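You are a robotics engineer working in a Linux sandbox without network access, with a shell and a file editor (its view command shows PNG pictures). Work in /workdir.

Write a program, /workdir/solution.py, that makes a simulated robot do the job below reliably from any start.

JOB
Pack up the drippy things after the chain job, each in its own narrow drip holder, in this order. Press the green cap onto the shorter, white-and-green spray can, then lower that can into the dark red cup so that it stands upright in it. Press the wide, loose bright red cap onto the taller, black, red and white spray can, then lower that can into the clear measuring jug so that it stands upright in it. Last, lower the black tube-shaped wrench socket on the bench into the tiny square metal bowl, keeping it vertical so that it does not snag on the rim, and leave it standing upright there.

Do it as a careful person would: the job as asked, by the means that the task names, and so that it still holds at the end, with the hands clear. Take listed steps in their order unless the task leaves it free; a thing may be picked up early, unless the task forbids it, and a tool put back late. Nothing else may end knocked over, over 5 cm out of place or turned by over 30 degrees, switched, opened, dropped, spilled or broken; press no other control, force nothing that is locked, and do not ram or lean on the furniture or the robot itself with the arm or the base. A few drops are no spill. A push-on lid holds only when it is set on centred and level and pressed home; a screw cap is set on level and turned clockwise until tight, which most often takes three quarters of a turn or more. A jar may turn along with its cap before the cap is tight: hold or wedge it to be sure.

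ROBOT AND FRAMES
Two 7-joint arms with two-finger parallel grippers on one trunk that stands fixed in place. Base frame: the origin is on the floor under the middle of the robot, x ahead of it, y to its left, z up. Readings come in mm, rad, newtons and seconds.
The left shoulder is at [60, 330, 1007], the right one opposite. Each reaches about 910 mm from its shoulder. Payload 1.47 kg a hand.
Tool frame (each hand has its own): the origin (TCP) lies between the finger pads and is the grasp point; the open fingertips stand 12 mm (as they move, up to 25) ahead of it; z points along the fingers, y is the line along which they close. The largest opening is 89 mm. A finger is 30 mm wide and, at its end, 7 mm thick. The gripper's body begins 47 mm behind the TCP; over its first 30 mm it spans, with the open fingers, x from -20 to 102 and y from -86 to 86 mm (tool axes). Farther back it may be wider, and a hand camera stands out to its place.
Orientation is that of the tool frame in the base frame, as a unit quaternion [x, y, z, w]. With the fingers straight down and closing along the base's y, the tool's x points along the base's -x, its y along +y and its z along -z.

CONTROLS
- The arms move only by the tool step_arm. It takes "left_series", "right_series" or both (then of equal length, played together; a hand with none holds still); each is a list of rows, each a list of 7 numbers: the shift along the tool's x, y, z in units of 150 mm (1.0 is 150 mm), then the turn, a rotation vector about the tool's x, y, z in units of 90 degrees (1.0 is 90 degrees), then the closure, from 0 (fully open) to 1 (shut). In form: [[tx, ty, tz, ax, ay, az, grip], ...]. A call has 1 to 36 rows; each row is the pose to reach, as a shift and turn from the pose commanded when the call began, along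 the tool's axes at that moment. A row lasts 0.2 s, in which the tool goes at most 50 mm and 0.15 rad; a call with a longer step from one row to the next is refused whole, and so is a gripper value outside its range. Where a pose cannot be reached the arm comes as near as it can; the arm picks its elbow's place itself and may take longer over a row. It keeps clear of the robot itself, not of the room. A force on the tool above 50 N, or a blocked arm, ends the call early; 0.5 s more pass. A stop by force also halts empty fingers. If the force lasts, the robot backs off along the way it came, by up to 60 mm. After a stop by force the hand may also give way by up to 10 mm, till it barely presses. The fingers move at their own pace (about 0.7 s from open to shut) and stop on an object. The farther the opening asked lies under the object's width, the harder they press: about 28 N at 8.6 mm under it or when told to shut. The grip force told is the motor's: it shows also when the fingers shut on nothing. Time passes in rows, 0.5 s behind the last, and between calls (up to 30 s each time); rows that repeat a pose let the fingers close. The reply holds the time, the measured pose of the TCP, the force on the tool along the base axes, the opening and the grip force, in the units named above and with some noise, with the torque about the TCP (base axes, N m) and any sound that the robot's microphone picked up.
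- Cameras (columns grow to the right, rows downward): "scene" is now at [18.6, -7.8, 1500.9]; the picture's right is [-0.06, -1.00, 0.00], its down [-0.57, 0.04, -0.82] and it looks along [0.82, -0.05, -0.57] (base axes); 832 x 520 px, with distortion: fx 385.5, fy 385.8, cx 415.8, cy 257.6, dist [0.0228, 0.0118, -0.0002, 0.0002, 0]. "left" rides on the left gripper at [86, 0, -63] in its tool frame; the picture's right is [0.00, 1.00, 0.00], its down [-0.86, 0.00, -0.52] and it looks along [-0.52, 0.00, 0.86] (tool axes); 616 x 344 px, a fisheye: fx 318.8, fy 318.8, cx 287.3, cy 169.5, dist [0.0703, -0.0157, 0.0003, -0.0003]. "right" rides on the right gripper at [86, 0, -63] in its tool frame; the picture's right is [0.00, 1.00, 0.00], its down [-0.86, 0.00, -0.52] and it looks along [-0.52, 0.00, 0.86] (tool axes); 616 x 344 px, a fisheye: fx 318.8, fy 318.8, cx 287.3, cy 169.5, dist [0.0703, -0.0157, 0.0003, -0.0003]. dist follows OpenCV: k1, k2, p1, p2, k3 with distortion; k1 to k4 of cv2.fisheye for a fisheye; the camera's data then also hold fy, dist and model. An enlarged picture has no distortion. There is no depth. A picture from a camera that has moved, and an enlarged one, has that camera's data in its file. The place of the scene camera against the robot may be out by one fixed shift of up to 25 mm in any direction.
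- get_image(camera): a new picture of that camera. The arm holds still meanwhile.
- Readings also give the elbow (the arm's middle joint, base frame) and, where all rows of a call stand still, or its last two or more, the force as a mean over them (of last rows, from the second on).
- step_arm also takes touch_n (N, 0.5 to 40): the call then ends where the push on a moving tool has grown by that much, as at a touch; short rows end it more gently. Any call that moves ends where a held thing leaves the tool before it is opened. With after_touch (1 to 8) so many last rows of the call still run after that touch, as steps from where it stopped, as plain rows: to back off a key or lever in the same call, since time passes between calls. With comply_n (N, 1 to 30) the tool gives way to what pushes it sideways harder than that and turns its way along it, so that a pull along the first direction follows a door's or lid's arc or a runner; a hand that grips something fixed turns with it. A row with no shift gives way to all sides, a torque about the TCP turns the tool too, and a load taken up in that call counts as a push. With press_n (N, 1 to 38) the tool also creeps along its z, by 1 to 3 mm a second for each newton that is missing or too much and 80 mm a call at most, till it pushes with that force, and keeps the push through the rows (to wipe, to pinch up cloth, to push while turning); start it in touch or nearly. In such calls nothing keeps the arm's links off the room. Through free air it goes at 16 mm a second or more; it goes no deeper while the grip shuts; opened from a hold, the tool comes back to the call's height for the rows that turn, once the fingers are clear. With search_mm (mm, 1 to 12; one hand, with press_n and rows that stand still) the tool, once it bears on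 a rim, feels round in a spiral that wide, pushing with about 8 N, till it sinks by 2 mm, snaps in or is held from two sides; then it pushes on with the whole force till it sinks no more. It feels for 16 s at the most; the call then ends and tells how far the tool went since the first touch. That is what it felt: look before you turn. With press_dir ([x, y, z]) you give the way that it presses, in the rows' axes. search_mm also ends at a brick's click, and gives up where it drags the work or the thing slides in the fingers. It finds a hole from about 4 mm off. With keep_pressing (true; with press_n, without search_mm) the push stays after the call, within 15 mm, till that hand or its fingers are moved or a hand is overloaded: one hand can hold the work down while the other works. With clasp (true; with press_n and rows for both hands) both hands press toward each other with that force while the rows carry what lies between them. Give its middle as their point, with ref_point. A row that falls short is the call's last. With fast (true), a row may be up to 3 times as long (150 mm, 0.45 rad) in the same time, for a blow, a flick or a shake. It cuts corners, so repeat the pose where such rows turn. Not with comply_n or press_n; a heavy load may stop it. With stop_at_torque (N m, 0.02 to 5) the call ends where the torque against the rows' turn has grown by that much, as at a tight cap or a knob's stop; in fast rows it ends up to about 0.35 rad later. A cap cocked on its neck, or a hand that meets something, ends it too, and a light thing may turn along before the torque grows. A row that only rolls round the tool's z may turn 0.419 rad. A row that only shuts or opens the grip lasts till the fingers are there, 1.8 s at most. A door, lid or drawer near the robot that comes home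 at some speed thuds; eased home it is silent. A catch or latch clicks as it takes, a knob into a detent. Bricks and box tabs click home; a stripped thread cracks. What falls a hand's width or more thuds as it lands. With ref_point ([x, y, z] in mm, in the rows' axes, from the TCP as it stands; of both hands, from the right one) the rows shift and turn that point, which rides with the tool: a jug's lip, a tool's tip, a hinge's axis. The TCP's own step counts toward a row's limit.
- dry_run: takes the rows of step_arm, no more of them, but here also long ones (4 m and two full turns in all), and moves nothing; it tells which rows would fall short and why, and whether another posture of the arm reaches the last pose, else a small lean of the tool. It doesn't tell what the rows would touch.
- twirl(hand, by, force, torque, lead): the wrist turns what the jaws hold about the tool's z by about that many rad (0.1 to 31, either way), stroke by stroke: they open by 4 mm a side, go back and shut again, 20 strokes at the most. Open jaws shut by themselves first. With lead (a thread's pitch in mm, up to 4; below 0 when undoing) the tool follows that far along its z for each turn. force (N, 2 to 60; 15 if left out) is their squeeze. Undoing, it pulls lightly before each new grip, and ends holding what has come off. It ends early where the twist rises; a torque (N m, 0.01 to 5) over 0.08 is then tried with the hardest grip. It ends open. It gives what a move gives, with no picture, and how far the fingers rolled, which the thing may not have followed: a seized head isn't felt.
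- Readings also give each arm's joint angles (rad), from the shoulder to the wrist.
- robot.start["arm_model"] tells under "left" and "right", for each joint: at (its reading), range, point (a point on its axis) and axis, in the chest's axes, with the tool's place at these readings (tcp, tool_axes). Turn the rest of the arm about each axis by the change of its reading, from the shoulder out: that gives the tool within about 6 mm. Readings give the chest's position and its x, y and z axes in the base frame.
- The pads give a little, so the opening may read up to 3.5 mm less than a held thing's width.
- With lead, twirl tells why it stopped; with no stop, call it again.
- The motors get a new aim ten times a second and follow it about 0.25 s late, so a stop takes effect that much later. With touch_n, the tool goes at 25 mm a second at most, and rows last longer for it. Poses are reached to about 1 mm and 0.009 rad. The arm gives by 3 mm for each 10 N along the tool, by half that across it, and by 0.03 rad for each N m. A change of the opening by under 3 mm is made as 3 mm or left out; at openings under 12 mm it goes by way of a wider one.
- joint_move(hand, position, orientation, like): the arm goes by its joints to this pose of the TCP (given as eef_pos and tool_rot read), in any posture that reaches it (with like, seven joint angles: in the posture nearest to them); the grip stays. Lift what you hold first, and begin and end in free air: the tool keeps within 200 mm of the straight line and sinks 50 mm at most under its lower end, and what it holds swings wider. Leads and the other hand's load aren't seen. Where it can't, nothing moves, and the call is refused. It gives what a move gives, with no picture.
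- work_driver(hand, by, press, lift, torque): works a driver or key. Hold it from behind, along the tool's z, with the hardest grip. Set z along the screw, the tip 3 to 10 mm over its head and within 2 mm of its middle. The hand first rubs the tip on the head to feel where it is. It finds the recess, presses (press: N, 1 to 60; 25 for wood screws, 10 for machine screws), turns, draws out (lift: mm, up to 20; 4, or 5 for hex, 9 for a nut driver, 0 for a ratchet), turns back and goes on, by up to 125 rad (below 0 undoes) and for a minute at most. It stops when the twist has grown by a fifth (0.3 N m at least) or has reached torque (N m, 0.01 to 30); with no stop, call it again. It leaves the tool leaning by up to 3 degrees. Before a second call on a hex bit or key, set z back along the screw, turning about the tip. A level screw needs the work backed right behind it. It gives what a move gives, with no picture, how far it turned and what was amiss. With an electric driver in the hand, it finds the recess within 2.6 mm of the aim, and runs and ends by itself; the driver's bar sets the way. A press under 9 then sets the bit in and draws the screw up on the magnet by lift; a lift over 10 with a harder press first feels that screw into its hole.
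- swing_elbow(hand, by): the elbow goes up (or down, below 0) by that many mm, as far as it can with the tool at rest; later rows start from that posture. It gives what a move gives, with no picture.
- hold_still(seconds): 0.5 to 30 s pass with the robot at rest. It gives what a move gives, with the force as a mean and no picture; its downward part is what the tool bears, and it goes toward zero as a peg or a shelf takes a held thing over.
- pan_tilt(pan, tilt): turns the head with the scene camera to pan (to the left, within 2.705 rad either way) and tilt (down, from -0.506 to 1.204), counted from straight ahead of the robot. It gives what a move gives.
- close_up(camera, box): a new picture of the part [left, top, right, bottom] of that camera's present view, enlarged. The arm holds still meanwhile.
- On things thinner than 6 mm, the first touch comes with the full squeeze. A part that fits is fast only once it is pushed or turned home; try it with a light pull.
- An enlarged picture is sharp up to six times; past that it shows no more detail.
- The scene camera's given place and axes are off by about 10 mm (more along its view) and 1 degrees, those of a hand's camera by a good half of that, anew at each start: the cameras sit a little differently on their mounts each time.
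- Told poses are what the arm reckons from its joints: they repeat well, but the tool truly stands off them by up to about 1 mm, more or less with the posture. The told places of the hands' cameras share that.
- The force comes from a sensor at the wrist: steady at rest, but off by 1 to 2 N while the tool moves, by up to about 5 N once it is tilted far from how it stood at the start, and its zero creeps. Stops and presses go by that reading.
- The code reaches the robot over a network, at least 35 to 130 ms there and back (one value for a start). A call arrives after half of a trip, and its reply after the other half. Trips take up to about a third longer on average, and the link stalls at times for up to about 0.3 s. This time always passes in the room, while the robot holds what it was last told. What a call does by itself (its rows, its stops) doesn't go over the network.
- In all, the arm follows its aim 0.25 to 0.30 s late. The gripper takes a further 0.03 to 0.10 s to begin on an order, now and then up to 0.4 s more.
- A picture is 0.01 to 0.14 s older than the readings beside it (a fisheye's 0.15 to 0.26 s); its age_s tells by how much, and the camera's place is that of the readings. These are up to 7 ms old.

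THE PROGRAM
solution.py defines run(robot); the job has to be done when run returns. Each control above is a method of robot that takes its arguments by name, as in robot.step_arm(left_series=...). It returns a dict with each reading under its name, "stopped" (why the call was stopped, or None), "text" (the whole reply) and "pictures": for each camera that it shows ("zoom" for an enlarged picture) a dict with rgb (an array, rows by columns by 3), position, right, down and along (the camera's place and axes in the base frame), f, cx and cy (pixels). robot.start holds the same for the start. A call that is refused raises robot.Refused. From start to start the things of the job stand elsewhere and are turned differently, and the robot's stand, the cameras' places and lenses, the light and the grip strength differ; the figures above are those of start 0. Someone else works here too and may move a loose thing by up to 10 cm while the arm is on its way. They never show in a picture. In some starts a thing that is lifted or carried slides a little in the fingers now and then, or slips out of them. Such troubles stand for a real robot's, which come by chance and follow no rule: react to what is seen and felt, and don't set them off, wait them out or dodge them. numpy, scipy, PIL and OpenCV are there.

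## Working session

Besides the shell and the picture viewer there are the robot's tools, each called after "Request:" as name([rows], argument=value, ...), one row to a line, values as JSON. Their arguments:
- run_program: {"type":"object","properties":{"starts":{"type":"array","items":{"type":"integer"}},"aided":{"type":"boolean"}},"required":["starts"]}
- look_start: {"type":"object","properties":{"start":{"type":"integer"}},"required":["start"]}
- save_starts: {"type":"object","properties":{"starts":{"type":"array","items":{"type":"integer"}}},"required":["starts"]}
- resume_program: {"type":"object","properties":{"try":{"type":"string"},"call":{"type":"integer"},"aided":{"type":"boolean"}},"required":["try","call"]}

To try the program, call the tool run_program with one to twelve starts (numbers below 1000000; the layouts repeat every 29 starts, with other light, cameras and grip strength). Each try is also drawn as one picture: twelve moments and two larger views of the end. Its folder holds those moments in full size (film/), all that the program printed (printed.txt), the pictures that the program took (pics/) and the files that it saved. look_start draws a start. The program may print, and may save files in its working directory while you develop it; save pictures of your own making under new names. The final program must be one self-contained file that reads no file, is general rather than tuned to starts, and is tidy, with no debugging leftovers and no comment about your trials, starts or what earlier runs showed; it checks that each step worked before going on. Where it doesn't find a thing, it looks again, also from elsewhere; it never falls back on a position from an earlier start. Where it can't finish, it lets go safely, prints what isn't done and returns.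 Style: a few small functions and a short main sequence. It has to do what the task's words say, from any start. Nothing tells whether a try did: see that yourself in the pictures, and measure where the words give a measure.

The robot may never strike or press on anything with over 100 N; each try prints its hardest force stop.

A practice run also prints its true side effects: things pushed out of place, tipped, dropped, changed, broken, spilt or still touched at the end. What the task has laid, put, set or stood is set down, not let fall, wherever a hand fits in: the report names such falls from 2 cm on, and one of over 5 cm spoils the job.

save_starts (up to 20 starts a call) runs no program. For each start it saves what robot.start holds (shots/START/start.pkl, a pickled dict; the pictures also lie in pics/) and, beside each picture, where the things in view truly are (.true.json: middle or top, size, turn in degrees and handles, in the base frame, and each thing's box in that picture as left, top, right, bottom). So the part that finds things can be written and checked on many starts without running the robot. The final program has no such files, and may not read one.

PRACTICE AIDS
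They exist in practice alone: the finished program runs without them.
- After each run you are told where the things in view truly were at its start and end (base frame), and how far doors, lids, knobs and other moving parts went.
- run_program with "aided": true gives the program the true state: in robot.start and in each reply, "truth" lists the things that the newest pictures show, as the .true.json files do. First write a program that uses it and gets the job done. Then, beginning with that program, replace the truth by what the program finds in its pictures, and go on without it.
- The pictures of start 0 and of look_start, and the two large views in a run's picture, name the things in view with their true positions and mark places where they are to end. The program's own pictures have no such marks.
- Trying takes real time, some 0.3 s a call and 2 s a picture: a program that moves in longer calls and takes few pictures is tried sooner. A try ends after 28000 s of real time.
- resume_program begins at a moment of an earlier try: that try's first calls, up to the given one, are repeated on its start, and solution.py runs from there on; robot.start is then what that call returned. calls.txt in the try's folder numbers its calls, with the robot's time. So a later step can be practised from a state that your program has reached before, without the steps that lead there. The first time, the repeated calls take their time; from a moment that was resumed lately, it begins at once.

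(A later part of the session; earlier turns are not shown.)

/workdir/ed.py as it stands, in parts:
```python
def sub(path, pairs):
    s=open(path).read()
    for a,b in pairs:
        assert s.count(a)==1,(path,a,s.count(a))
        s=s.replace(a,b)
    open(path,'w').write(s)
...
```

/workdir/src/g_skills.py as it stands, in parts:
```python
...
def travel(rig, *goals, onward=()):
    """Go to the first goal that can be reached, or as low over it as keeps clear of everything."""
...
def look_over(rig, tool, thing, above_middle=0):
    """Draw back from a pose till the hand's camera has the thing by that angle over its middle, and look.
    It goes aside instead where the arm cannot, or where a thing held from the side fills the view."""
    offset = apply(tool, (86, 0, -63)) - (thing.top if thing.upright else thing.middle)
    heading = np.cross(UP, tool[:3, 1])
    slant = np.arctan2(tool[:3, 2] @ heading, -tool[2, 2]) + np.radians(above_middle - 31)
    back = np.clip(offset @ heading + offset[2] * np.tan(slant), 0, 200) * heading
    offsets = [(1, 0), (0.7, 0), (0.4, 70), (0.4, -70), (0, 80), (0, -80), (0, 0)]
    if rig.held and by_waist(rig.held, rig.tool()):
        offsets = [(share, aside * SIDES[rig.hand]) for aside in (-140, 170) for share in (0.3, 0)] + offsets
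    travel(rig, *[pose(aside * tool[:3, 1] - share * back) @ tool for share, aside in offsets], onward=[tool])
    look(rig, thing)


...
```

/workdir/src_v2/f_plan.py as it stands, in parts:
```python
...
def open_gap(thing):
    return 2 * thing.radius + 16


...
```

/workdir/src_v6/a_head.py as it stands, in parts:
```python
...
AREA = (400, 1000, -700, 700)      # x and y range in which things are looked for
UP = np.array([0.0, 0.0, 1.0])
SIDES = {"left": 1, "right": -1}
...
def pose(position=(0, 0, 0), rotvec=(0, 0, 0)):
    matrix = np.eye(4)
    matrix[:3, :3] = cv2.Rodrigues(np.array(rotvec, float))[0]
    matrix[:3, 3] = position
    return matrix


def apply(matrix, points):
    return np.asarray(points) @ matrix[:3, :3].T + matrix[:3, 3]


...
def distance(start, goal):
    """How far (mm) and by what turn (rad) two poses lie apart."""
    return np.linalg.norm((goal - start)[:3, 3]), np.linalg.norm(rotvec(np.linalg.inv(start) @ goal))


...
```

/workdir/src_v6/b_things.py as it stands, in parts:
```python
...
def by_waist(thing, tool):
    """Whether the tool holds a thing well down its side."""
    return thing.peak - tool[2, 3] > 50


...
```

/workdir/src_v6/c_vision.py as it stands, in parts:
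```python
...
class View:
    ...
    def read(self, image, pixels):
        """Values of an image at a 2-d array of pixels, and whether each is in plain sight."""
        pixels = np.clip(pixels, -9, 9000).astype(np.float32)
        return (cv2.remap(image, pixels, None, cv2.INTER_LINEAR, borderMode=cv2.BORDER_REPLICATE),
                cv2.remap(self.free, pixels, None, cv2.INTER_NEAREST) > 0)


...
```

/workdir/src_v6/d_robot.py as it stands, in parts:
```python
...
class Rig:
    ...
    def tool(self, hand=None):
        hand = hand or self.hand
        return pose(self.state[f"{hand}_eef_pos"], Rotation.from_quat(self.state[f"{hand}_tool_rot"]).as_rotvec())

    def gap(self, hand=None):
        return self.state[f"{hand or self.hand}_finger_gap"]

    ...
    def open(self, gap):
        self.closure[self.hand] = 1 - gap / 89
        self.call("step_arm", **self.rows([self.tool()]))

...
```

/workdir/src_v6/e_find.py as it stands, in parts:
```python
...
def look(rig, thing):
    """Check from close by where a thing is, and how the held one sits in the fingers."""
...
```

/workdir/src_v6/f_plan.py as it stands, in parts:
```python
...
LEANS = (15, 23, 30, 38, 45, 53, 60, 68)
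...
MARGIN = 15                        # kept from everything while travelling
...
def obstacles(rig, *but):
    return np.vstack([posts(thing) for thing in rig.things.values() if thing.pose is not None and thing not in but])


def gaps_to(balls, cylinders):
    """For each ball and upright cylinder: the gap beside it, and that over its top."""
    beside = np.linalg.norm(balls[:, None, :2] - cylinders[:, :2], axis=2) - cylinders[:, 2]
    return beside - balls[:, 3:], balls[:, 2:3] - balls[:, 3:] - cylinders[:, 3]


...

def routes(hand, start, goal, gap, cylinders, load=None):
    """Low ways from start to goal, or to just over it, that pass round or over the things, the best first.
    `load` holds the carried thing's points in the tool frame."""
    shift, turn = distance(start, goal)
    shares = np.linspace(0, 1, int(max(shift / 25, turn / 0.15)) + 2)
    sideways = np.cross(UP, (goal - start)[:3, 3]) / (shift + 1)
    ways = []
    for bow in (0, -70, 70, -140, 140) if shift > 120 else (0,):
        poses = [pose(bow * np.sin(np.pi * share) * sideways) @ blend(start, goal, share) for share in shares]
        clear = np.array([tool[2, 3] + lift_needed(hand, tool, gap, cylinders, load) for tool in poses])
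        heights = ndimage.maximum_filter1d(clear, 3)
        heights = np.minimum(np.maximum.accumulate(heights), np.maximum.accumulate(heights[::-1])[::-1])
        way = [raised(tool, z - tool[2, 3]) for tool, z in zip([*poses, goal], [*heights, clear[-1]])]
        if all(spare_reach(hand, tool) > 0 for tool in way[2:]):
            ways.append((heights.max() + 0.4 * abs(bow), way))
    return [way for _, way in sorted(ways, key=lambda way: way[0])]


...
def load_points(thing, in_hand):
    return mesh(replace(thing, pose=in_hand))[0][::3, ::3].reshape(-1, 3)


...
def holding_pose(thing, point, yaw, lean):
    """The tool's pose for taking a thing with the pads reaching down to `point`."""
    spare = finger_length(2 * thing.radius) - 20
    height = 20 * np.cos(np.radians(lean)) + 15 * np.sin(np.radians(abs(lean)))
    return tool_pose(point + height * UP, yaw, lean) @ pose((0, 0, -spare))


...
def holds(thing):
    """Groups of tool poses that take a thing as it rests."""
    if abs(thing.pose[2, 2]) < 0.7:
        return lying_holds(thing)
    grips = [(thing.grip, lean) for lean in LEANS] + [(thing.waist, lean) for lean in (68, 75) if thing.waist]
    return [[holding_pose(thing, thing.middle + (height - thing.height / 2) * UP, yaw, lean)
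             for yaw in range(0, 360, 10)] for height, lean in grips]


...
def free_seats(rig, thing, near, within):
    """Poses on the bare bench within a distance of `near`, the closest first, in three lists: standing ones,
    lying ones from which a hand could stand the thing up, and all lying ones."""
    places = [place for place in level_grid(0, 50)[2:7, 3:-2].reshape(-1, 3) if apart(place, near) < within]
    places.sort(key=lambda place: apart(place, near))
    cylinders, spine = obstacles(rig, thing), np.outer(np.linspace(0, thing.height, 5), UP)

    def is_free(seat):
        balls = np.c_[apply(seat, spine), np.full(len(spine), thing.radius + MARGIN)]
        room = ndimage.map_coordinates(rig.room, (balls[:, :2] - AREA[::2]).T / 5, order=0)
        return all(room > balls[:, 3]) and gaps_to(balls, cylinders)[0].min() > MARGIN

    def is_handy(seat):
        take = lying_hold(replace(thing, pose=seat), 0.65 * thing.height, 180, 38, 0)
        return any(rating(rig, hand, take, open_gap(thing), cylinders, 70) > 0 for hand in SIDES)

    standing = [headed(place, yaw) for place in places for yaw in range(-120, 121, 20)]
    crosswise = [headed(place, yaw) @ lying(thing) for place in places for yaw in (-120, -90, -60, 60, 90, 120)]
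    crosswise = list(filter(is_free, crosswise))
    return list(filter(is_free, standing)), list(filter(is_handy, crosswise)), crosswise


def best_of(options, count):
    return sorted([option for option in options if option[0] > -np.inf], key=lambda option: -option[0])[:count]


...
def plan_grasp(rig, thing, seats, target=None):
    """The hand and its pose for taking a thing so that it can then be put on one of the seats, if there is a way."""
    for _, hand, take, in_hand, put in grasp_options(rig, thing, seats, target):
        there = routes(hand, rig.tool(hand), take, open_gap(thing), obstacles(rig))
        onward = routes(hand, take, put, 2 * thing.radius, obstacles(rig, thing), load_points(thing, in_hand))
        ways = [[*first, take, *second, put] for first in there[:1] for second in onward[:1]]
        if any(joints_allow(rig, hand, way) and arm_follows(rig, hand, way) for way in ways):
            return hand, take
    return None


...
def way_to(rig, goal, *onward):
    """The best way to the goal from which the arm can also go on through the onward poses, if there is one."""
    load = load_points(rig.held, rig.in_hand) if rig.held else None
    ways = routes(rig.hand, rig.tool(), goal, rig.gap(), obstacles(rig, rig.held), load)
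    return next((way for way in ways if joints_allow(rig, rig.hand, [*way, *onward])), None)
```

Request:
run_program(starts=[224,225,226,227,228,229,230,231,232,233,234,235])

```text
start 224: the program ran to its end; ended at 351 s after 257 calls; force stops 0; side effects: none; picture: runs/039_start224/film.png
truly, at the start (base frame, mm): chain lube can middle [573.0, 150.0, 901.0], turned 35.0 degrees; dark red parts cup middle [888.0, 76.0, 843.0], turned -167.0 degrees; spray can middle [606.0, -235.0, 909.0], turned 117.0 degrees; measuring jug middle [704.0, -95.0, 892.0], turned 0.0 degrees; extra-large impact socket middle [796.0, 51.0, 840.0], turned 161.0 degrees; float bowl middle [693.0, 256.0, 832.0], turned 82.0 degrees
truly, at the end (base frame, mm): chain lube can middle [891.0, 74.0, 905.0], turned 24.0 degrees; dark red parts cup middle [888.0, 76.0, 843.0], turned -167.0 degrees; spray can middle [691.0, -97.0, 913.0], turned 127.0 degrees; measuring jug middle [704.0, -95.0, 892.0], turned 0.0 degrees; extra-large impact socket middle [693.0, 256.0, 844.0], turned 154.0 degrees; float bowl middle [693.0, 256.0, 832.0], turned 82.0 degrees
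truly, parts that move: left workbench drawer slides from 0 (shut) to 545 (open) mm: 0 at the start, 0 to 0 on the way, 0 at the end; right workbench drawer slides from 0 (shut) to 545 (open) mm: 0 at the start, 0 to 0 on the way, 0 at the end

start 225: the program ran to its end; ended at 338 s after 244 calls; force stops 0; side effects: none; picture: runs/039_start225/film.png
truly, at the start (base frame, mm): chain lube can middle [611.0, 383.0, 901.0], turned 173.0 degrees; dark red parts cup middle [882.0, 85.0, 843.0], turned 177.0 degrees; spray can middle [649.0, -529.0, 909.0], turned -21.0 degrees; measuring jug middle [566.0, -176.0, 892.0], turned -105.0 degrees; extra-large impact socket middle [720.0, -27.0, 840.0], turned 78.0 degrees; float bowl middle [650.0, 81.0, 832.0], turned 87.0 degrees
truly, at the end (base frame, mm): chain lube can middle [885.0, 85.0, 905.0], turned 143.0 degrees; dark red parts cup middle [882.0, 85.0, 843.0], turned 177.0 degrees; spray can middle [571.0, -162.0, 913.0], turned 19.0 degrees; measuring jug middle [566.0, -176.0, 892.0], turned -105.0 degrees; extra-large impact socket middle [649.0, 81.0, 844.0], turned 87.0 degrees; float bowl middle [650.0, 81.0, 832.0], turned 87.0 degrees
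truly, parts that move: left workbench drawer slides from 0 (shut) to 545 (open) mm: 0 at the start, 0 to 0 on the way, 0 at the end; right workbench drawer slides from 0 (shut) to 545 (open) mm: 0 at the start, 0 to 0 on the way, 0 at the end; degreaser spray trigger turns from 0 (shut) to 20 (open) degrees: -0 at the start, -0 to -0 on the way, -0 at the end

start 226: the program ran to its end; ended at 367 s after 270 calls; force stops 0; side effects: none; picture: runs/039_start226/film.png
truly, at the start (base frame, mm): chain lube can middle [467.0, 218.0, 901.0], turned 97.0 degrees; dark red parts cup middle [757.0, 70.0, 843.0], turned 159.0 degrees; spray can middle [646.0, -396.0, 909.0], turned 104.0 degrees; measuring jug middle [591.0, -159.0, 892.0], turned 83.0 degrees; extra-large impact socket middle [481.0, 129.0, 840.0], turned -93.0 degrees; float bowl middle [618.0, 58.0, 832.0], turned 94.0 degrees
truly, at the end (base frame, mm): chain lube can middle [757.0, 63.0, 905.0], turned 58.0 degrees; dark red parts cup middle [757.0, 68.0, 843.0], turned 159.0 degrees; spray can middle [589.0, -173.0, 913.0], turned 134.0 degrees; measuring jug middle [591.0, -159.0, 892.0], turned 83.0 degrees; extra-large impact socket middle [619.0, 57.0, 844.0], turned -93.0 degrees; float bowl middle [618.0, 58.0, 832.0], turned 94.0 degrees
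truly, parts that move: left workbench drawer slides from 0 (shut) to 545 (open) mm: 0 at the start, 0 to 0 on the way, 0 at the end; right workbench drawer slides from 0 (shut) to 545 (open) mm: 0 at the start, 0 to 0 on the way, 0 at the end
no free way

start 227: the program ran to its end; ended at 347 s after 257 calls; force stops 0; side effects: none; picture: runs/039_start227/film.png
truly, at the start (base frame, mm): chain lube can middle [540.0, 247.0, 901.0], turned -131.0 degrees; dark red parts cup middle [683.0, 110.0, 843.0], turned 177.0 degrees; spray can middle [514.0, -497.0, 909.0], turned 107.0 degrees; measuring jug middle [584.0, -168.0, 892.0], turned -9.0 degrees; extra-large impact socket middle [662.0, 368.0, 840.0], turned 154.0 degrees; float bowl middle [448.0, -27.0, 832.0], turned 158.0 degrees
truly, at the end (base frame, mm): chain lube can middle [684.0, 110.0, 905.0], turned -111.0 degrees; dark red parts cup middle [683.0, 110.0, 843.0], turned 177.0 degrees; spray can middle [570.0, -167.0, 913.0], turned 149.0 degrees; measuring jug middle [584.0, -168.0, 892.0], turned -8.0 degrees; extra-large impact socket middle [448.0, -27.0, 844.0], turned 115.0 degrees; float bowl middle [448.0, -27.0, 832.0], turned 158.0 degrees
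truly, parts that move: left workbench drawer slides from 0 (shut) to 545 (open) mm: 0 at the start, 0 to 0 on the way, 0 at the end; right workbench drawer slides from 0 (shut) to 545 (open) mm: 0 at the start, 0 to 0 on the way, 0 at the end
the hand met something beside the short can

start 228: the program ran to its end; ended at 351 s after 245 calls; force stops 0; side effects: none; picture: runs/039_start228/film.png
truly, at the start (base frame, mm): chain lube can middle [651.0, 62.0, 901.0], turned -92.0 degrees; dark red parts cup middle [781.0, -31.0, 843.0], turned 68.0 degrees; spray can middle [646.0, -443.0, 909.0], turned 91.0 degrees; measuring jug middle [563.0, -183.0, 892.0], turned -131.0 degrees; extra-large impact socket middle [541.0, 154.0, 840.0], turned 169.0 degrees; float bowl middle [616.0, 158.0, 832.0], turned -58.0 degrees; lid middle [550.0, 300.0, 843.0], turned 0.0 degrees
truly, at the end (base frame, mm): chain lube can middle [781.0, -31.0, 905.0], turned -103.0 degrees; dark red parts cup middle [781.0, -31.0, 843.0], turned 68.0 degrees; spray can middle [574.0, -172.0, 913.0], turned 121.0 degrees; measuring jug middle [563.0, -183.0, 892.0], turned -131.0 degrees; extra-large impact socket middle [616.0, 157.0, 844.0], turned 159.0 degrees; float bowl middle [616.0, 158.0, 832.0], turned -58.0 degrees
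truly, parts that move: left workbench drawer slides from 0 (shut) to 545 (open) mm: 0 at the start, 0 to 0 on the way, 0 at the end; right workbench drawer slides from 0 (shut) to 545 (open) mm: 0 at the start, 0 to 0 on the way, 0 at the end

start 229: the program ran to its end; ended at 361 s after 266 calls; force stops 0; side effects: none; picture: runs/039_start229/film.png
truly, at the start (base frame, mm): chain lube can middle [682.0, 237.0, 901.0], turned -143.0 degrees; dark red parts cup middle [706.0, 112.0, 843.0], turned -178.0 degrees; spray can middle [512.0, -165.0, 909.0], turned 106.0 degrees; measuring jug middle [558.0, 17.0, 892.0], turned -92.0 degrees; extra-large impact socket middle [491.0, 322.0, 840.0], turned -122.0 degrees; float bowl middle [594.0, 307.0, 832.0], turned -108.0 degrees
truly, at the end (base frame, mm): chain lube can middle [706.0, 112.0, 905.0], turned 167.0 degrees; dark red parts cup middle [706.0, 112.0, 843.0], turned -178.0 degrees; spray can middle [558.0, 31.0, 913.0], turned 126.0 degrees; measuring jug middle [558.0, 17.0, 892.0], turned -92.0 degrees; extra-large impact socket middle [594.0, 307.0, 844.0], turned -121.0 degrees; float bowl middle [594.0, 307.0, 832.0], turned -108.0 degrees
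truly, parts that move: right workbench drawer slides from 0 (shut) to 545 (open) mm: 0 at the start, 0 to 0 on the way, 0 at the end; left workbench drawer slides from 0 (shut) to 545 (open) mm: 0 at the start, 0 to 0 on the way, 0 at the end

start 230: the program ran to its end; ended at 374 s after 270 calls; force stops 0; side effects: float bowl was pushed out of place; picture: runs/039_start230/film.png
truly, at the start (base frame, mm): chain lube can middle [559.0, 186.0, 901.0], turned 1.0 degrees; dark red parts cup middle [830.0, 72.0, 843.0], turned -15.0 degrees; spray can middle [723.0, -204.0, 909.0], turned 50.0 degrees; measuring jug middle [532.0, -132.0, 892.0], turned -114.0 degrees; extra-large impact socket middle [666.0, 71.0, 840.0], turned 153.0 degrees; float bowl middle [669.0, 159.0, 832.0], turned -112.0 degrees
truly, at the end (base frame, mm): chain lube can middle [828.0, 72.0, 905.0], turned -5.0 degrees; dark red parts cup middle [830.0, 72.0, 843.0], turned -15.0 degrees; spray can middle [538.0, -117.0, 913.0], turned 59.0 degrees; measuring jug middle [532.0, -132.0, 892.0], turned -114.0 degrees; extra-large impact socket middle [689.0, 147.0, 844.0], turned 151.0 degrees; float bowl middle [690.0, 148.0, 832.0], turned -150.0 degrees
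truly, parts that move: left workbench drawer slides from 0 (shut) to 545 (open) mm: 0 at the start, 0 to 0 on the way, 0 at the end; right workbench drawer slides from 0 (shut) to 545 (open) mm: 0 at the start, 0 to 0 on the way, 0 at the end

start 231: the program ran to its end; ended at 321 s after 239 calls; force stops 0; side effects: none; picture: runs/039_start231/film.png
truly, at the start (base frame, mm): chain lube can middle [744.0, 87.0, 901.0], turned -152.0 degrees; dark red parts cup middle [733.0, -43.0, 843.0], turned -75.0 degrees; spray can middle [662.0, -447.0, 909.0], turned -176.0 degrees; measuring jug middle [505.0, -226.0, 892.0], turned 59.0 degrees; extra-large impact socket middle [583.0, -67.0, 840.0], turned 103.0 degrees; float bowl middle [495.0, 128.0, 832.0], turned 62.0 degrees
truly, at the end (base frame, mm): chain lube can middle [734.0, -43.0, 905.0], turned -163.0 degrees; dark red parts cup middle [733.0, -43.0, 843.0], turned -75.0 degrees; spray can middle [498.0, -239.0, 913.0], turned -157.0 degrees; measuring jug middle [505.0, -226.0, 892.0], turned 59.0 degrees; extra-large impact socket middle [495.0, 128.0, 844.0], turned 110.0 degrees; float bowl middle [495.0, 128.0, 832.0], turned 62.0 degrees; lid middle [498.0, -239.0, 997.0], turned 20.0 degrees
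truly, parts that move: left workbench drawer slides from 0 (shut) to 545 (open) mm: 0 at the start, 0 to 0 on the way, 0 at the end; right workbench drawer slides from 0 (shut) to 545 (open) mm: 0 at the start, 0 to 0 on the way, 0 at the end

start 232: the program ran to its end; ended at 358 s after 266 calls; force stops 0; side effects: none; picture: runs/039_start232/film.png
truly, at the start (base frame, mm): chain lube can middle [652.0, 153.0, 901.0], turned 60.0 degrees; dark red parts cup middle [795.0, 74.0, 843.0], turned -77.0 degrees; spray can middle [671.0, -512.0, 909.0], turned -25.0 degrees; measuring jug middle [601.0, -143.0, 892.0], turned -105.0 degrees; extra-large impact socket middle [563.0, 190.0, 840.0], turned -53.0 degrees; float bowl middle [651.0, 15.0, 832.0], turned 157.0 degrees
truly, at the end (base frame, mm): chain lube can middle [796.0, 73.0, 905.0], turned 60.0 degrees; dark red parts cup middle [795.0, 74.0, 843.0], turned -77.0 degrees; spray can middle [605.0, -129.0, 913.0], turned 16.0 degrees; measuring jug middle [601.0, -143.0, 892.0], turned -105.0 degrees; extra-large impact socket middle [651.0, 15.0, 844.0], turned -63.0 degrees; float bowl middle [651.0, 15.0, 832.0], turned 157.0 degrees
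truly, parts that move: left workbench drawer slides from 0 (shut) to 545 (open) mm: 0 at the start, 0 to 0 on the way, 0 at the end; right workbench drawer slides from 0 (shut) to 545 (open) mm: 0 at the start, 0 to 0 on the way, 0 at the end
no free way

start 233: the program ran to its end; ended at 342 s after 242 calls; force stops 0; side effects: none; picture: runs/039_start233/film.png
truly, at the start (base frame, mm): chain lube can middle [528.0, 186.0, 901.0], turned 47.0 degrees; dark red parts cup middle [790.0, 124.0, 843.0], turned 39.0 degrees; spray can middle [601.0, -278.0, 909.0], turned 154.0 degrees; measuring jug middle [634.0, -129.0, 892.0], turned -21.0 degrees; extra-large impact socket middle [632.0, 246.0, 840.0], turned 60.0 degrees; float bowl middle [681.0, 25.0, 832.0], turned -115.0 degrees
truly, at the end (base frame, mm): chain lube can middle [789.0, 125.0, 905.0], turned 28.0 degrees; dark red parts cup middle [790.0, 124.0, 843.0], turned 38.0 degrees; spray can middle [621.0, -123.0, 913.0], turned 163.0 degrees; measuring jug middle [634.0, -129.0, 892.0], turned -21.0 degrees; extra-large impact socket middle [680.0, 25.0, 844.0], turned 41.0 degrees; float bowl middle [681.0, 25.0, 832.0], turned -115.0 degrees
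truly, parts that move: right workbench drawer slides from 0 (shut) to 545 (open) mm: 0 at the start, 0 to 0 on the way, 0 at the end; left workbench drawer slides from 0 (shut) to 545 (open) mm: 0 at the start, 0 to 0 on the way, 0 at the end

start 234: the program ran to its end; ended at 348 s after 258 calls; force stops 0; side effects: none; picture: runs/039_start234/film.png
truly, at the start (base frame, mm): chain lube can middle [678.0, 142.0, 901.0], turned 93.0 degrees; dark red parts cup middle [838.0, 90.0, 843.0], turned 134.0 degrees; spray can middle [639.0, -520.0, 909.0], turned 51.0 degrees; measuring jug middle [567.0, -153.0, 892.0], turned -20.0 degrees; extra-large impact socket middle [502.0, 112.0, 840.0], turned 66.0 degrees; float bowl middle [695.0, 59.0, 832.0], turned -31.0 degrees
truly, at the end (base frame, mm): chain lube can middle [839.0, 89.0, 905.0], turned 94.0 degrees; dark red parts cup middle [838.0, 90.0, 843.0], turned 134.0 degrees; spray can middle [556.0, -147.0, 913.0], turned 91.0 degrees; measuring jug middle [567.0, -153.0, 892.0], turned -20.0 degrees; extra-large impact socket middle [696.0, 58.0, 844.0], turned 75.0 degrees; float bowl middle [695.0, 59.0, 832.0], turned -31.0 degrees
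truly, parts that move: right workbench drawer slides from 0 (shut) to 545 (open) mm: 0 at the start, 0 to 0 on the way, 0 at the end; left workbench drawer slides from 0 (shut) to 545 (open) mm: 0 at the start, 0 to 0 on the way, 0 at the end

start 235: the program ran to its end; ended at 333 s after 240 calls; force stops 0; side effects: none; picture: runs/039_start235/film.png
truly, at the start (base frame, mm): chain lube can middle [669.0, 206.0, 901.0], turned -76.0 degrees; dark red parts cup middle [882.0, 78.0, 843.0], turned 148.0 degrees; spray can middle [594.0, -176.0, 909.0], turned -139.0 degrees; measuring jug middle [662.0, 68.0, 892.0], turned -9.0 degrees; extra-large impact socket middle [586.0, -37.0, 840.0], turned 94.0 degrees; float bowl middle [748.0, -195.0, 832.0], turned -11.0 degrees
truly, at the end (base frame, mm): chain lube can middle [883.0, 77.0, 905.0], turned -96.0 degrees; dark red parts cup middle [882.0, 78.0, 843.0], turned 148.0 degrees; spray can middle [650.0, 71.0, 913.0], turned -120.0 degrees; measuring jug middle [662.0, 68.0, 892.0], turned -9.0 degrees; extra-large impact socket middle [746.0, -195.0, 844.0], turned 73.0 degrees; float bowl middle [748.0, -195.0, 832.0], turned -11.0 degrees
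truly, parts that move: left workbench drawer slides from 0 (shut) to 545 (open) mm: 0 at the start, 0 to 0 on the way, 0 at the end; right workbench drawer slides from 0 (shut) to 545 (open) mm: 0 at the start, 0 to 0 on the way, 0 at the end
```

View /workdir/runs/039_start230/film.png

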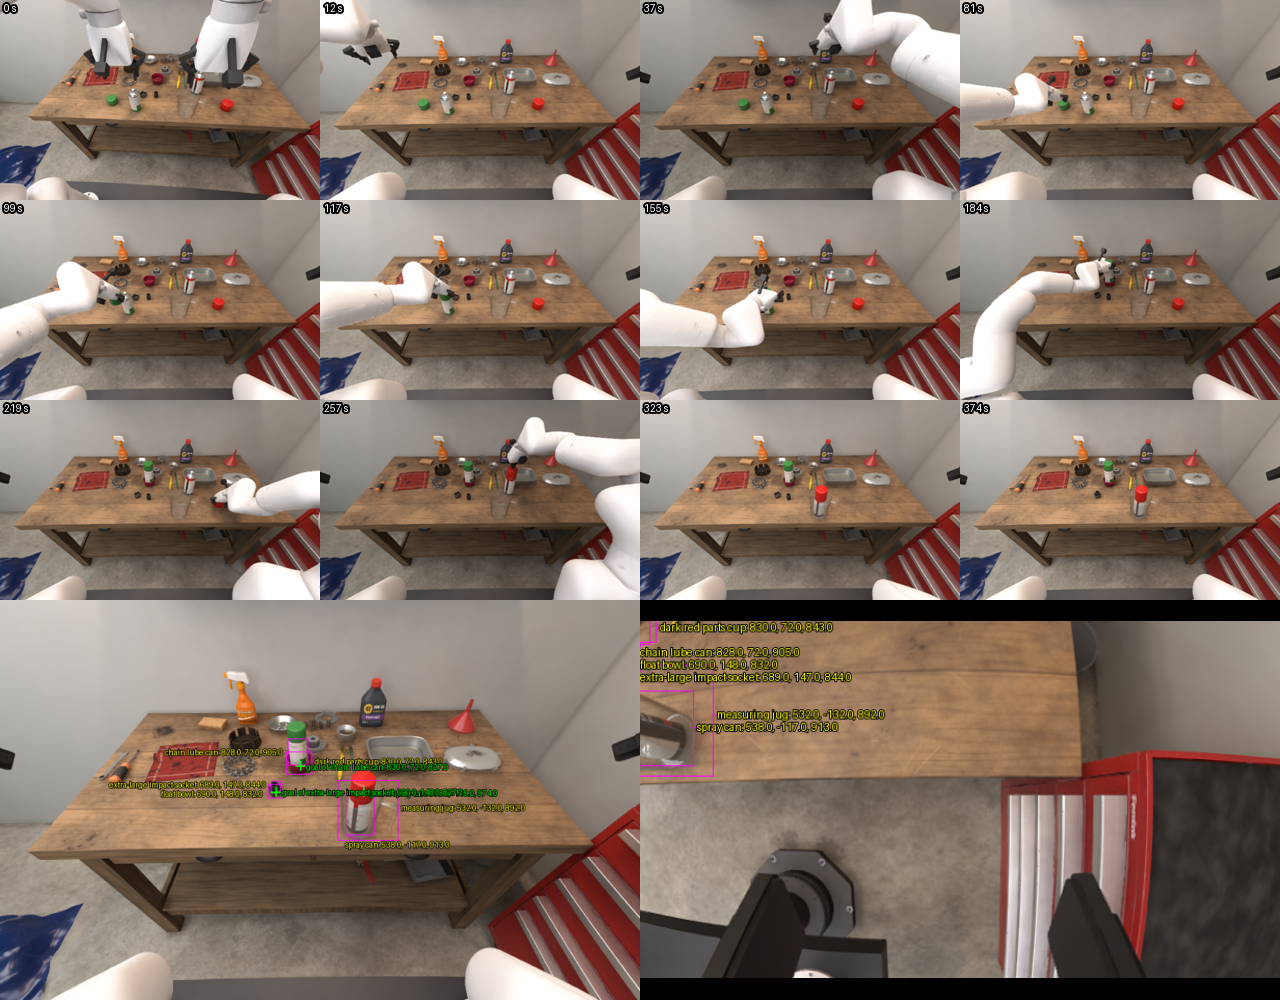

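```bash
cd /workdir && cp solution.py my/solution_039.py; cat mp.py; ls runs/039_start230/pics | grep png | tr '\n' ' '; sed -n 74,135p runs/039_start230/calls.txt | tr '\n' ';'
```

```text
import cv2,numpy as np,sys,glob
d=f'runs/{sys.argv[1]}/pics/'; ims=[]
for n in sys.argv[2:]:
    f=glob.glob(d+f'{int(n):03d}_*.png')[0]; im=cv2.imread(f); k=min(616/im.shape[1],344/im.shape[0]); im=cv2.resize(im,None,fx=k,fy=k)
    c=np.zeros((344,616,3),np.uint8); c[:im.shape[0],:im.shape[1]]=im; cv2.putText(c,n,(5,20),0,.7,(0,255,255),2); ims.append(c)
ims+=[0*ims[0]]*(len(ims)%2)
cv2.imwrite('my/m.png',np.vstack([np.hstack(ims[i:i+2]) for i in range(0,len(ims),2)]))
000_left.png 000_right.png 000_scene.png 005_scene.png 008_zoom.png 009_zoom.png 010_zoom.png 014_left.png 017_left.png 021_left.png 024_left.png 031_right.png 034_right.png 038_right.png 041_right.png 051_left.png 052_zoom.png 055_left.png 056_zoom.png 065_left.png 066_zoom.png 071_left.png 072_zoom.png 075_left.png 076_zoom.png 093_left.png 094_zoom.png 111_zoom.png 112_zoom.png 113_zoom.png 119_left.png 120_zoom.png 123_left.png 124_zoom.png 131_left.png 132_zoom.png 137_left.png 138_zoom.png 141_left.png 142_zoom.png 150_left.png 151_zoom.png 155_zoom.png 156_zoom.png 157_zoom.png 163_right.png 164_zoom.png 167_right.png 168_zoom.png 175_right.png 176_zoom.png 180_right.png 181_zoom.png 184_right.png 185_zoom.png 201_right.png 202_zoom.png 216_zoom.png 217_zoom.png 218_zoom.png 224_right.png 225_zoom.png 228_right.png 229_zoom.png 236_right.png 237_zoom.png 241_right.png 242_zoom.png 245_right.png 246_zoom.png 254_right.png 255_zoom.png 260_zoom.png 261_zoom.png 262_zoom.png 267_left.png 268_zoom.png 272_left.png 273_zoom.png 279_left.png 280_zoom.png 284_left.png 285_zoom.png 288_left.png 289_zoom.png 297_left.png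 298_zoom.png 301_zoom.png 302_zoom.png 303_zoom.png 74 118.6 s step_arm;75 119.6 s step_arm;76 121.7 s step_arm;77 122.8 s hold_still;78 122.8 s get_image;79 122.9 s close_up;80 124.4 s step_arm;81 124.9 s dry_run;82 126.7 s step_arm;83 127.5 s step_arm;84 129.1 s step_arm;85 130.7 s step_arm;86 132.3 s step_arm;87 133.9 s step_arm;88 135.5 s step_arm;89 137.1 s step_arm;90 138.8 s step_arm;91 143.5 s step_arm;92 144.3 s joint_move;93 144.4 s close_up;94 144.5 s close_up;95 144.7 s close_up;96 148.3 s dry_run;97 149.7 s step_arm;98 155.2 s step_arm;99 156.2 s hold_still;100 156.5 s get_image;101 156.6 s close_up;102 158.9 s step_arm;103 160.0 s hold_still;104 160.1 s get_image;105 160.2 s close_up;106 165.1 s step_arm;107 166.8 s step_arm;108 167.7 s step_arm;109 168.7 s step_arm;110 169.8 s hold_still;111 169.8 s get_image;112 169.9 s close_up;113 171.3 s dry_run;114 175.0 s step_arm;115 176.1 s hold_still;116 176.2 s get_image;117 176.2 s close_up;118 179.5 s step_arm;119 180.5 s hold_still;120 180.6 s get_image;121 180.7 s close_up;122 182.0 s step_arm;123 184.3 s step_arm;124 186.3 s step_arm;125 187.3 s step_arm;126 189.8 s step_arm;127 190.9 s hold_still;128 191.0 s get_image;129 191.1 s close_up;130 197.2 s step_arm;131 199.0 s joint_move;132 199.1 s close_up;133 199.2 s close_up;134 199.3 s close_up;135 201.7 s dry_run;
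```

```bash
cd /workdir && python3 mp.py 039_start230 9 112 131 132 137 138 142 156
```

```text
(no output)
```

View /workdir/my/m.png

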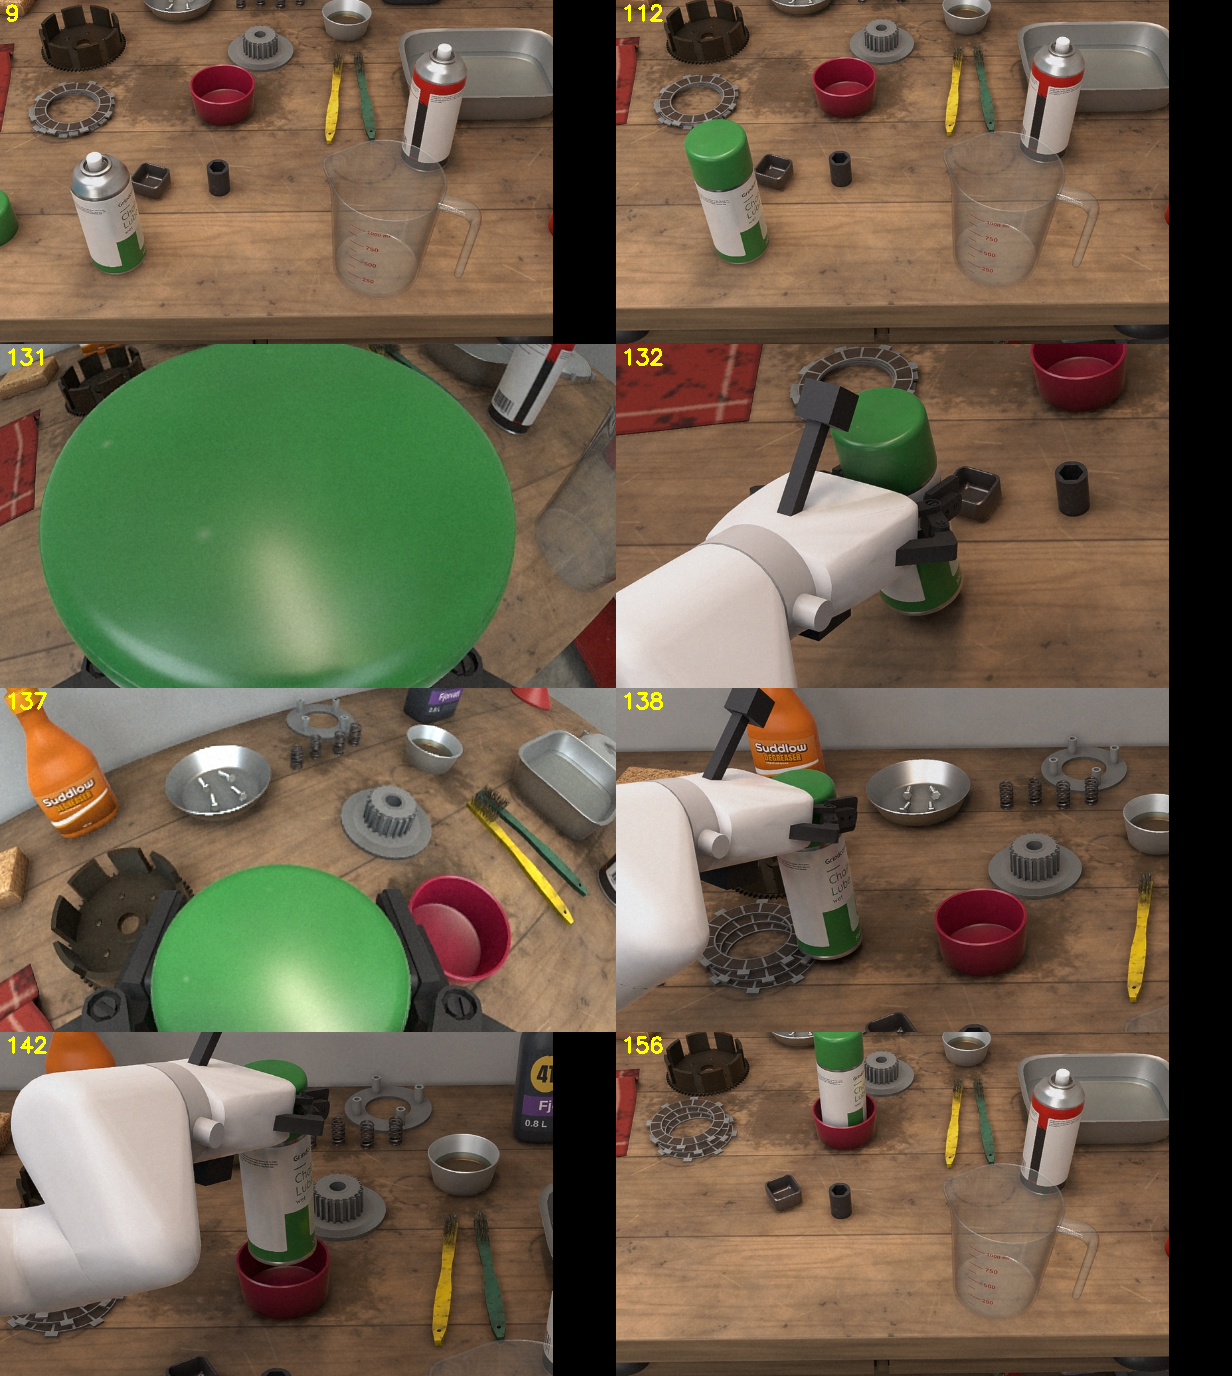

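```bash
cd /workdir && grep -n "def bare_room" -A22 src/c_vision.py; grep -n "def level_grid" -A8 src/c_vision.py; cat rp.py; sed -n 1,60p t43.py
```

```text
220:def bare_room(views, front):
221-    """On a level grid of 5 mm: how far each place lies from all that is not bare wood behind x = `front`."""
222-    grid, sightings = level_grid(0, 5), 0
223-    for view in views:
224-        colour, seen = view.read(tint(view.blurred(1.5)) - view.wood, view.project(grid))
225-        sightings += seen & (np.abs(colour) < (0.09, 0.11, 0.9)).all(2)
226-    return 5 * ndimage.distance_transform_edt((ndimage.median_filter(sightings, 3) > 1) & (grid[..., 0] > front))
227-
228-
56:def level_grid(height, step):
57-    x, y = np.mgrid[AREA[0]:AREA[1]:step, AREA[2]:AREA[3]:step]
58-    return np.dstack([x, y, np.full(x.shape, BENCH + height)])
59-
60-
61-def tint(image):
62-    """Redness, yellowness and brightness of a log image."""
63-    return np.dstack([image[..., 0] - image[..., 1], image[..., 1] - image[..., 2], image.max(2)])
64-
"""offline replay helpers"""
import pickle,glob,os,sys,time
exec(''.join(open(f).read() for f in sorted(glob.glob('/workdir/src/*.py'))))
np.set_printoptions(precision=2,suppress=True,linewidth=200)
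TN = {'short can': 'chain lube can', 'tall can': 'spray can', 'cup': 'dark red parts cup', 'jug': 'measuring jug', 'socket': 'extra-large impact socket', 'bowl': 'float bowl', 'green cap': 'lid46', 'red cap': 'lid51'}
class Shot: pass
def shots(d):
    """every picture of a run: .view (uncalibrated, robot masked), .state, .truth, .n"""
    d='/workdir/runs/'+d
    st,rec=pickle.load(open(d+'/rec.pkl','rb'))
    files=[f for f in sorted(glob.glob(d+'/pics/*.png'),key=lambda f:int(os.path.basename(f).split('_')[0])) if not os.path.basename(f).startswith('000')]
    class R:
        start=st; Refused=KeyError
    r=R(); rig=Rig(r); truth={}; out=[]
    for i,(n,k,o) in enumerate(rec,1):
        for t in o.get('truth',[]):
            truth[t['name']+(str(int(t['size'][2])) if t['name']=='lid' else '')]=t
        if n in('get_image','close_up'):
            s=Shot(); s.n=i; s.camera=k['camera']; s.zoom=n=='close_up'; s.file=files.pop(0); s.data=next(iter(o['pictures'].values()))
            s.state=dict(rig.state); s.truth={a:truth[b] for a,b in TN.items() if b in truth}; out.append(s)
        else: rig.state.update(o)
    return out
def view_of(s,mounts={},wood={}):
    class R:
        start=s.state; Refused=KeyError
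        def get_image(self,camera): return {'pictures':{camera:dict(s.data,rgb=cv2.imread(s.file)[...,::-1])}}
    rig=Rig(R()); rig.mounts,rig.wood=mounts,wood
    return rig.picture(s.camera)
def rig_of(s):
    class R: start=s.state
    return Rig(R())
def calib(d,S=None):
    f=f'/workdir/runs/{d}/cal.pkl'
    if not os.path.exists(f):
        S=S or shots(d); V=[view_of(s) for s in S[1:12]]; M=calibrate(V)
        for v in V: v.pose=v.pose@M[v.camera]
        pickle.dump((M,{c:wood_colour([v for v in V if v.camera==c]) for c in M}),open(f,'wb'))
    return pickle.load(open(f,'rb'))
def true_pose(t,name):
    y=np.radians(t['yaw']); c=np.array(t['centre'],float)
    if name=='jug': c-=14.5*np.array([np.cos(y),np.sin(y),0])
    c[2]-=t['size'][2]/2
    if abs(c[2]-BENCH)<1: c[2]=BENCH
    return pose(c,y*UP)
def draw(view,things,k=2,crop=True):
    im=cv2.resize(np.ascontiguousarray(view.data['rgb'][...,::-1]),None,fx=k,fy=k,interpolation=cv2.INTER_CUBIC)
    P=[]
    for th in things:
        p,_=outline(th,view.eye); px=(view.project(p)+.5)*k-.5; P.append(px)
        for q,f in zip(px,view.read(view.image,view.project(p)[None])[1][0]): cv2.circle(im,(int(round(q[0])),int(round(q[1]))),1,(0,255,255) if f else (255,0,0),-1)
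    if crop:
        P=np.vstack(P); c=(P.min(0)+P.max(0))/2; h=max(P.max(0)-P.min(0))/2+15*k
        im=cv2.warpAffine(im,np.array([[200/h,0,200-c[0]*200/h],[0,200/h,200-c[1]*200/h]]),(400,400),flags=cv2.INTER_AREA)
    return im
def sheet(ims,n=3,name='m'):
    ims=ims+[ims[0]*0]*(-len(ims)%n)
    cv2.imwrite(f'/workdir/my/{name}.png',np.vstack([np.hstack(ims[i:i+n]) for i in range(0,len(ims),n)]))
import pickle,sys,numpy as np,types,glob
src=''.join(open(f).read() for f in sorted(glob.glob('/workdir/src/*.py')))
m=types.ModuleType('s'); sys.modules['s']=m; exec(src,m.__dict__); globals().update({k:v for k,v in m.__dict__.items() if not k.startswith('__')})
np.set_printoptions(precision=0,suppress=True,linewidth=160)
for pre in sys.argv[1:]:
  out=[]
  for d in sorted(glob.glob(f'runs/{pre}*/rec.pkl')):
    st,rec=pickle.load(open(d,'rb')); best=(999,)
    for i,(n,k,o) in enumerate(rec,1):
        if n!='step_arm': continue
        h='left' if 'left_series' in k else 'right'
        b=arm_balls(st,h,o[h+'_joint angles'])[:-10]; b=b[b[:,0]>420]
        if len(b):
            t=Rotation.from_quat(o[h+'_tool_rot']).as_matrix()
            best=min(best,(round(b[:,2].min()-880),i,round(np.degrees(np.arccos(-t[2,2])))))
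    out.append(f"{d.split('start')[1].split('/')[0]}:{best}")
  print(pre,' '.join(out))
```

```bash
cd /workdir && python3 - <<'E'
from ed import *
sub('src/f_plan.py',[
('''def routes(hand, start, goal, gap, cylinders, load=None):
    """Low ways from start to goal, or to just over it, that pass round or over the things, the best first.
    `load` holds the carried thing's points in the tool frame."""
    shift, turn = distance(start, goal)
''','''def overhang(rig, thing, place, cylinders):
    """How far a thing in this pose, with a margin round it, reaches over other things or off the bare bench."""
    balls = np.c_[apply(place, np.outer(np.linspace(0, thing.height, 5), UP)), np.full(5, thing.radius + MARGIN)]
    room = ndimage.map_coordinates(rig.room, (balls[:, :2] - AREA[::2]).T / 5, order=0)
    return max(0, *(balls[:, 3] - room), MARGIN - gaps_to(balls, cylinders)[0].min())


def routes(rig, hand, start, goal, gap, thing=None, in_hand=None):
    """Low ways from start to goal, or to just over it, that pass round or over the things, the best first.
    A carried thing may slide down or fall, so it is best kept over the bare bench."""
    cylinders, load = obstacles(rig, thing), load_points(thing, in_hand) if thing else None
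    shift, turn = distance(start, goal)
'''),
('''            ways.append((heights.max() + 0.4 * abs(bow), way))
''','''            risk = sum(overhang(rig, thing, tool @ in_hand, cylinders) for tool in poses if thing)
            ways.append((heights.max() + 0.4 * abs(bow) + 0.4 * risk, way))
'''),
('''    cylinders, spine = obstacles(rig, thing), np.outer(np.linspace(0, thing.height, 5), UP)

    def is_free(seat):
        balls = np.c_[apply(seat, spine), np.full(len(spine), thing.radius + MARGIN)]
        room = ndimage.map_coordinates(rig.room, (balls[:, :2] - AREA[::2]).T / 5, order=0)
        return all(room > balls[:, 3]) and gaps_to(balls, cylinders)[0].min() > MARGIN
''','''    cylinders = obstacles(rig, thing)

    def is_free(seat):
        return not overhang(rig, thing, seat, cylinders)
'''),
('''        there = routes(hand, rig.tool(hand), take, open_gap(thing), obstacles(rig))
        onward = routes(hand, take, put, 2 * thing.radius, obstacles(rig, thing), load_points(thing, in_hand))
''','''        there = routes(rig, hand, rig.tool(hand), take, open_gap(thing))
        onward = routes(rig, hand, take, put, 2 * thing.radius, thing, in_hand)
'''),
('''    load = load_points(rig.held, rig.in_hand) if rig.held else None
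    ways = routes(rig.hand, rig.tool(), goal, rig.gap(), obstacles(rig, rig.held), load)
''','''    ways = routes(rig, rig.hand, rig.tool(), goal, rig.gap(), rig.held, rig.in_hand)
'''),
('''    """Groups of tool poses that take a thing as it rests."""''','''    """Groups of tool poses that take a thing as it rests; from the side less deep, to leave room for the palm."""'''),
('''    grips = [(thing.grip, lean) for lean in LEANS] + [(thing.waist, lean) for lean in (68, 75) if thing.waist]
    return [[holding_pose(thing, thing.middle + (height - thing.height / 2) * UP, yaw, lean)
             for yaw in range(0, 360, 10)] for height, lean in grips]
''','''    grips = [(thing.grip, lean, 0) for lean in LEANS] + [(thing.waist, lean, -6) for lean in (68, 75) if thing.waist]
    return [[holding_pose(thing, thing.middle + (height - thing.height / 2) * UP, yaw, lean) @ pose((0, 0, depth))
             for yaw in range(0, 360, 10)] for height, lean, depth in grips]
'''),
])
sub('src/g_skills.py',[
('''    offsets = [(1, 0), (0.7, 0), (0.4, 70), (0.4, -70), (0, 80), (0, -80), (0, 0)]
    if rig.held and by_waist(rig.held, rig.tool()):
        offsets = [(share, aside * SIDES[rig.hand]) for aside in (-140, 170) for share in (0.3, 0)] + offsets
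    travel(rig, *[pose(aside * tool[:3, 1] - share * back) @ tool for share, aside in offsets], onward=[tool])
    look(rig, thing)
''','''    spots = [pose(aside * tool[:3, 1] - share * back) @ tool
             for share, aside in ((1, 0), (0.7, 0), (0.4, 70), (0.4, -70), (0, 80), (0, -80), (0, 0))]
    beside = spots_beside(rig, tool, heading) if rig.held and by_waist(rig.held, rig.tool()) else []
    travel(rig, *beside, *spots, onward=[tool])
    look(rig, thing)
'''),
])
s=open('src/f_plan.py').read()
s=s.replace('''def best_of(options, count):''','''def spots_beside(rig, tool, heading):
    """Poses to either side of this one, first those that keep the held thing over the bare bench."""
    cylinders = obstacles(rig, rig.held)
    spots = [pose(aside * SIDES[rig.hand] * tool[:3, 1] - back * heading) @ tool
             for aside in (-140, 170) for back in (60, 0, 110, 160)]
    return sorted(spots, key=lambda spot: overhang(rig, rig.held, spot @ rig.in_hand, cylinders) // MARGIN)


def best_of(options, count):''')
open('src/f_plan.py','w').write(s)
E
grep -n "routes(\|def look_over" -A0 src/*.py; sed -n 28,42p src/g_skills.py; ./build.sh; ls t4*.py; sed -n 1,50p t44.py | cut -c1-200
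```

```text
src/f_plan.py:58:def routes(rig, hand, start, goal, gap, thing=None, in_hand=None):
--
src/f_plan.py:218:        there = routes(rig, hand, rig.tool(hand), take, open_gap(thing))
src/f_plan.py:219:        onward = routes(rig, hand, take, put, 2 * thing.radius, thing, in_hand)
--
src/f_plan.py:269:    ways = routes(rig, rig.hand, rig.tool(), goal, rig.gap(), rig.held, rig.in_hand)
--
src/g_skills.py:29:def look_over(rig, tool, thing, above_middle=0):

def look_over(rig, tool, thing, above_middle=0):
    """Draw back from a pose till the hand's camera has the thing by that angle over its middle, and look.
    It goes aside instead where the arm cannot, or where a thing held from the side fills the view."""
    offset = apply(tool, (86, 0, -63)) - (thing.top if thing.upright else thing.middle)
    heading = np.cross(UP, tool[:3, 1])
    slant = np.arctan2(tool[:3, 2] @ heading, -tool[2, 2]) + np.radians(above_middle - 31)
    back = np.clip(offset @ heading + offset[2] * np.tan(slant), 0, 200) * heading
    spots = [pose(aside * tool[:3, 1] - share * back) @ tool
             for share, aside in ((1, 0), (0.7, 0), (0.4, 70), (0.4, -70), (0, 80), (0, -80), (0, 0))]
    beside = spots_beside(rig, tool, heading) if rig.held and by_waist(rig.held, rig.tool()) else []
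    travel(rig, *beside, *spots, onward=[tool])
    look(rig, thing)


1468 solution.py
t40.py
t41.py
t42.py
t43.py
t44.py
t45.py
t46.py
t47.py
from rp import *
d='034_start103'; S=shots(d); M,W=calib(d,S); by={s.n:s for s in S}
ims=[]
for a,b in ((208,209),(213,214),(218,219)):
    V=[view_of(by[n],M,W) for n in (a,b)]; rig=rig_of(by[a]); tool=rig.tool('left')
    th=make_things()['socket']
    if a==208:
        th.pose=true_pose(by[a].truth['socket'],'socket')
        sc,p=best_fits(th,[th.pose@headed((0,0,0),t) for t in (0,20,40)],V,ON_BENCH+TIPPED)[0]; ih=np.linalg.inv(tool)@p
    th.pose=tool@ih
    x,y,z,tcp=tool[:3].T; axis=th.pose[:3,2]
    turns = [(*np.cross(turn, th.middle - tcp), *turn) for turn in (0.02 * y, 0.005 * np.cross(y, axis))]
    fr = [(*x, 0, 0, 0), (*0.5 * y, 0, 0, 0), (*z, 0, 0, 0), (0, 0, 0, *0.1 * axis), *turns]
    for VV,l in ((V,'both'),(V[:1],'hand'),(V[1:],'scene')):
        r=[fit(th,th.pose,VV,fr,reach) for reach in (4,2,1.2)]
        print(a,l,[(None if s is None else round(s,2),round(distance(th.pose,p)[0],1)) for s,p in r])
    ims+=[draw(v,[th]) for v in V]
d='034_start212'; S=shots(d); M,W=calib(d,S); by={s.n:s for s in S}
for ns in ((228,229),(232,233,234),(239,240),(243,244)):
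    V=[view_of(by[n],M,W) for n in ns]; th=make_things()['red cap']
    c=np.array(by[ns[0]].truth['red cap']['centre'],float); c[2]=820
    for l,p in (('up',pose(c)),('inv',pose(c+51*UP,(np.pi,0,0)))):
        print(ns,l,[round(fit(th,p,V,f,r)[0] or 0,2) for f in (ON_BENCH,ON_BENCH+TIPPED) for r in (4,1.5)])
    th.pose=fit(th,p,V,ON_BENCH)[1]
    if ns[0]==228: ims.append(draw(V[0],[th]))
    if ns[0]==239: ims+=[draw(v,[th]) for v in V]
sheet(ims,3)
```

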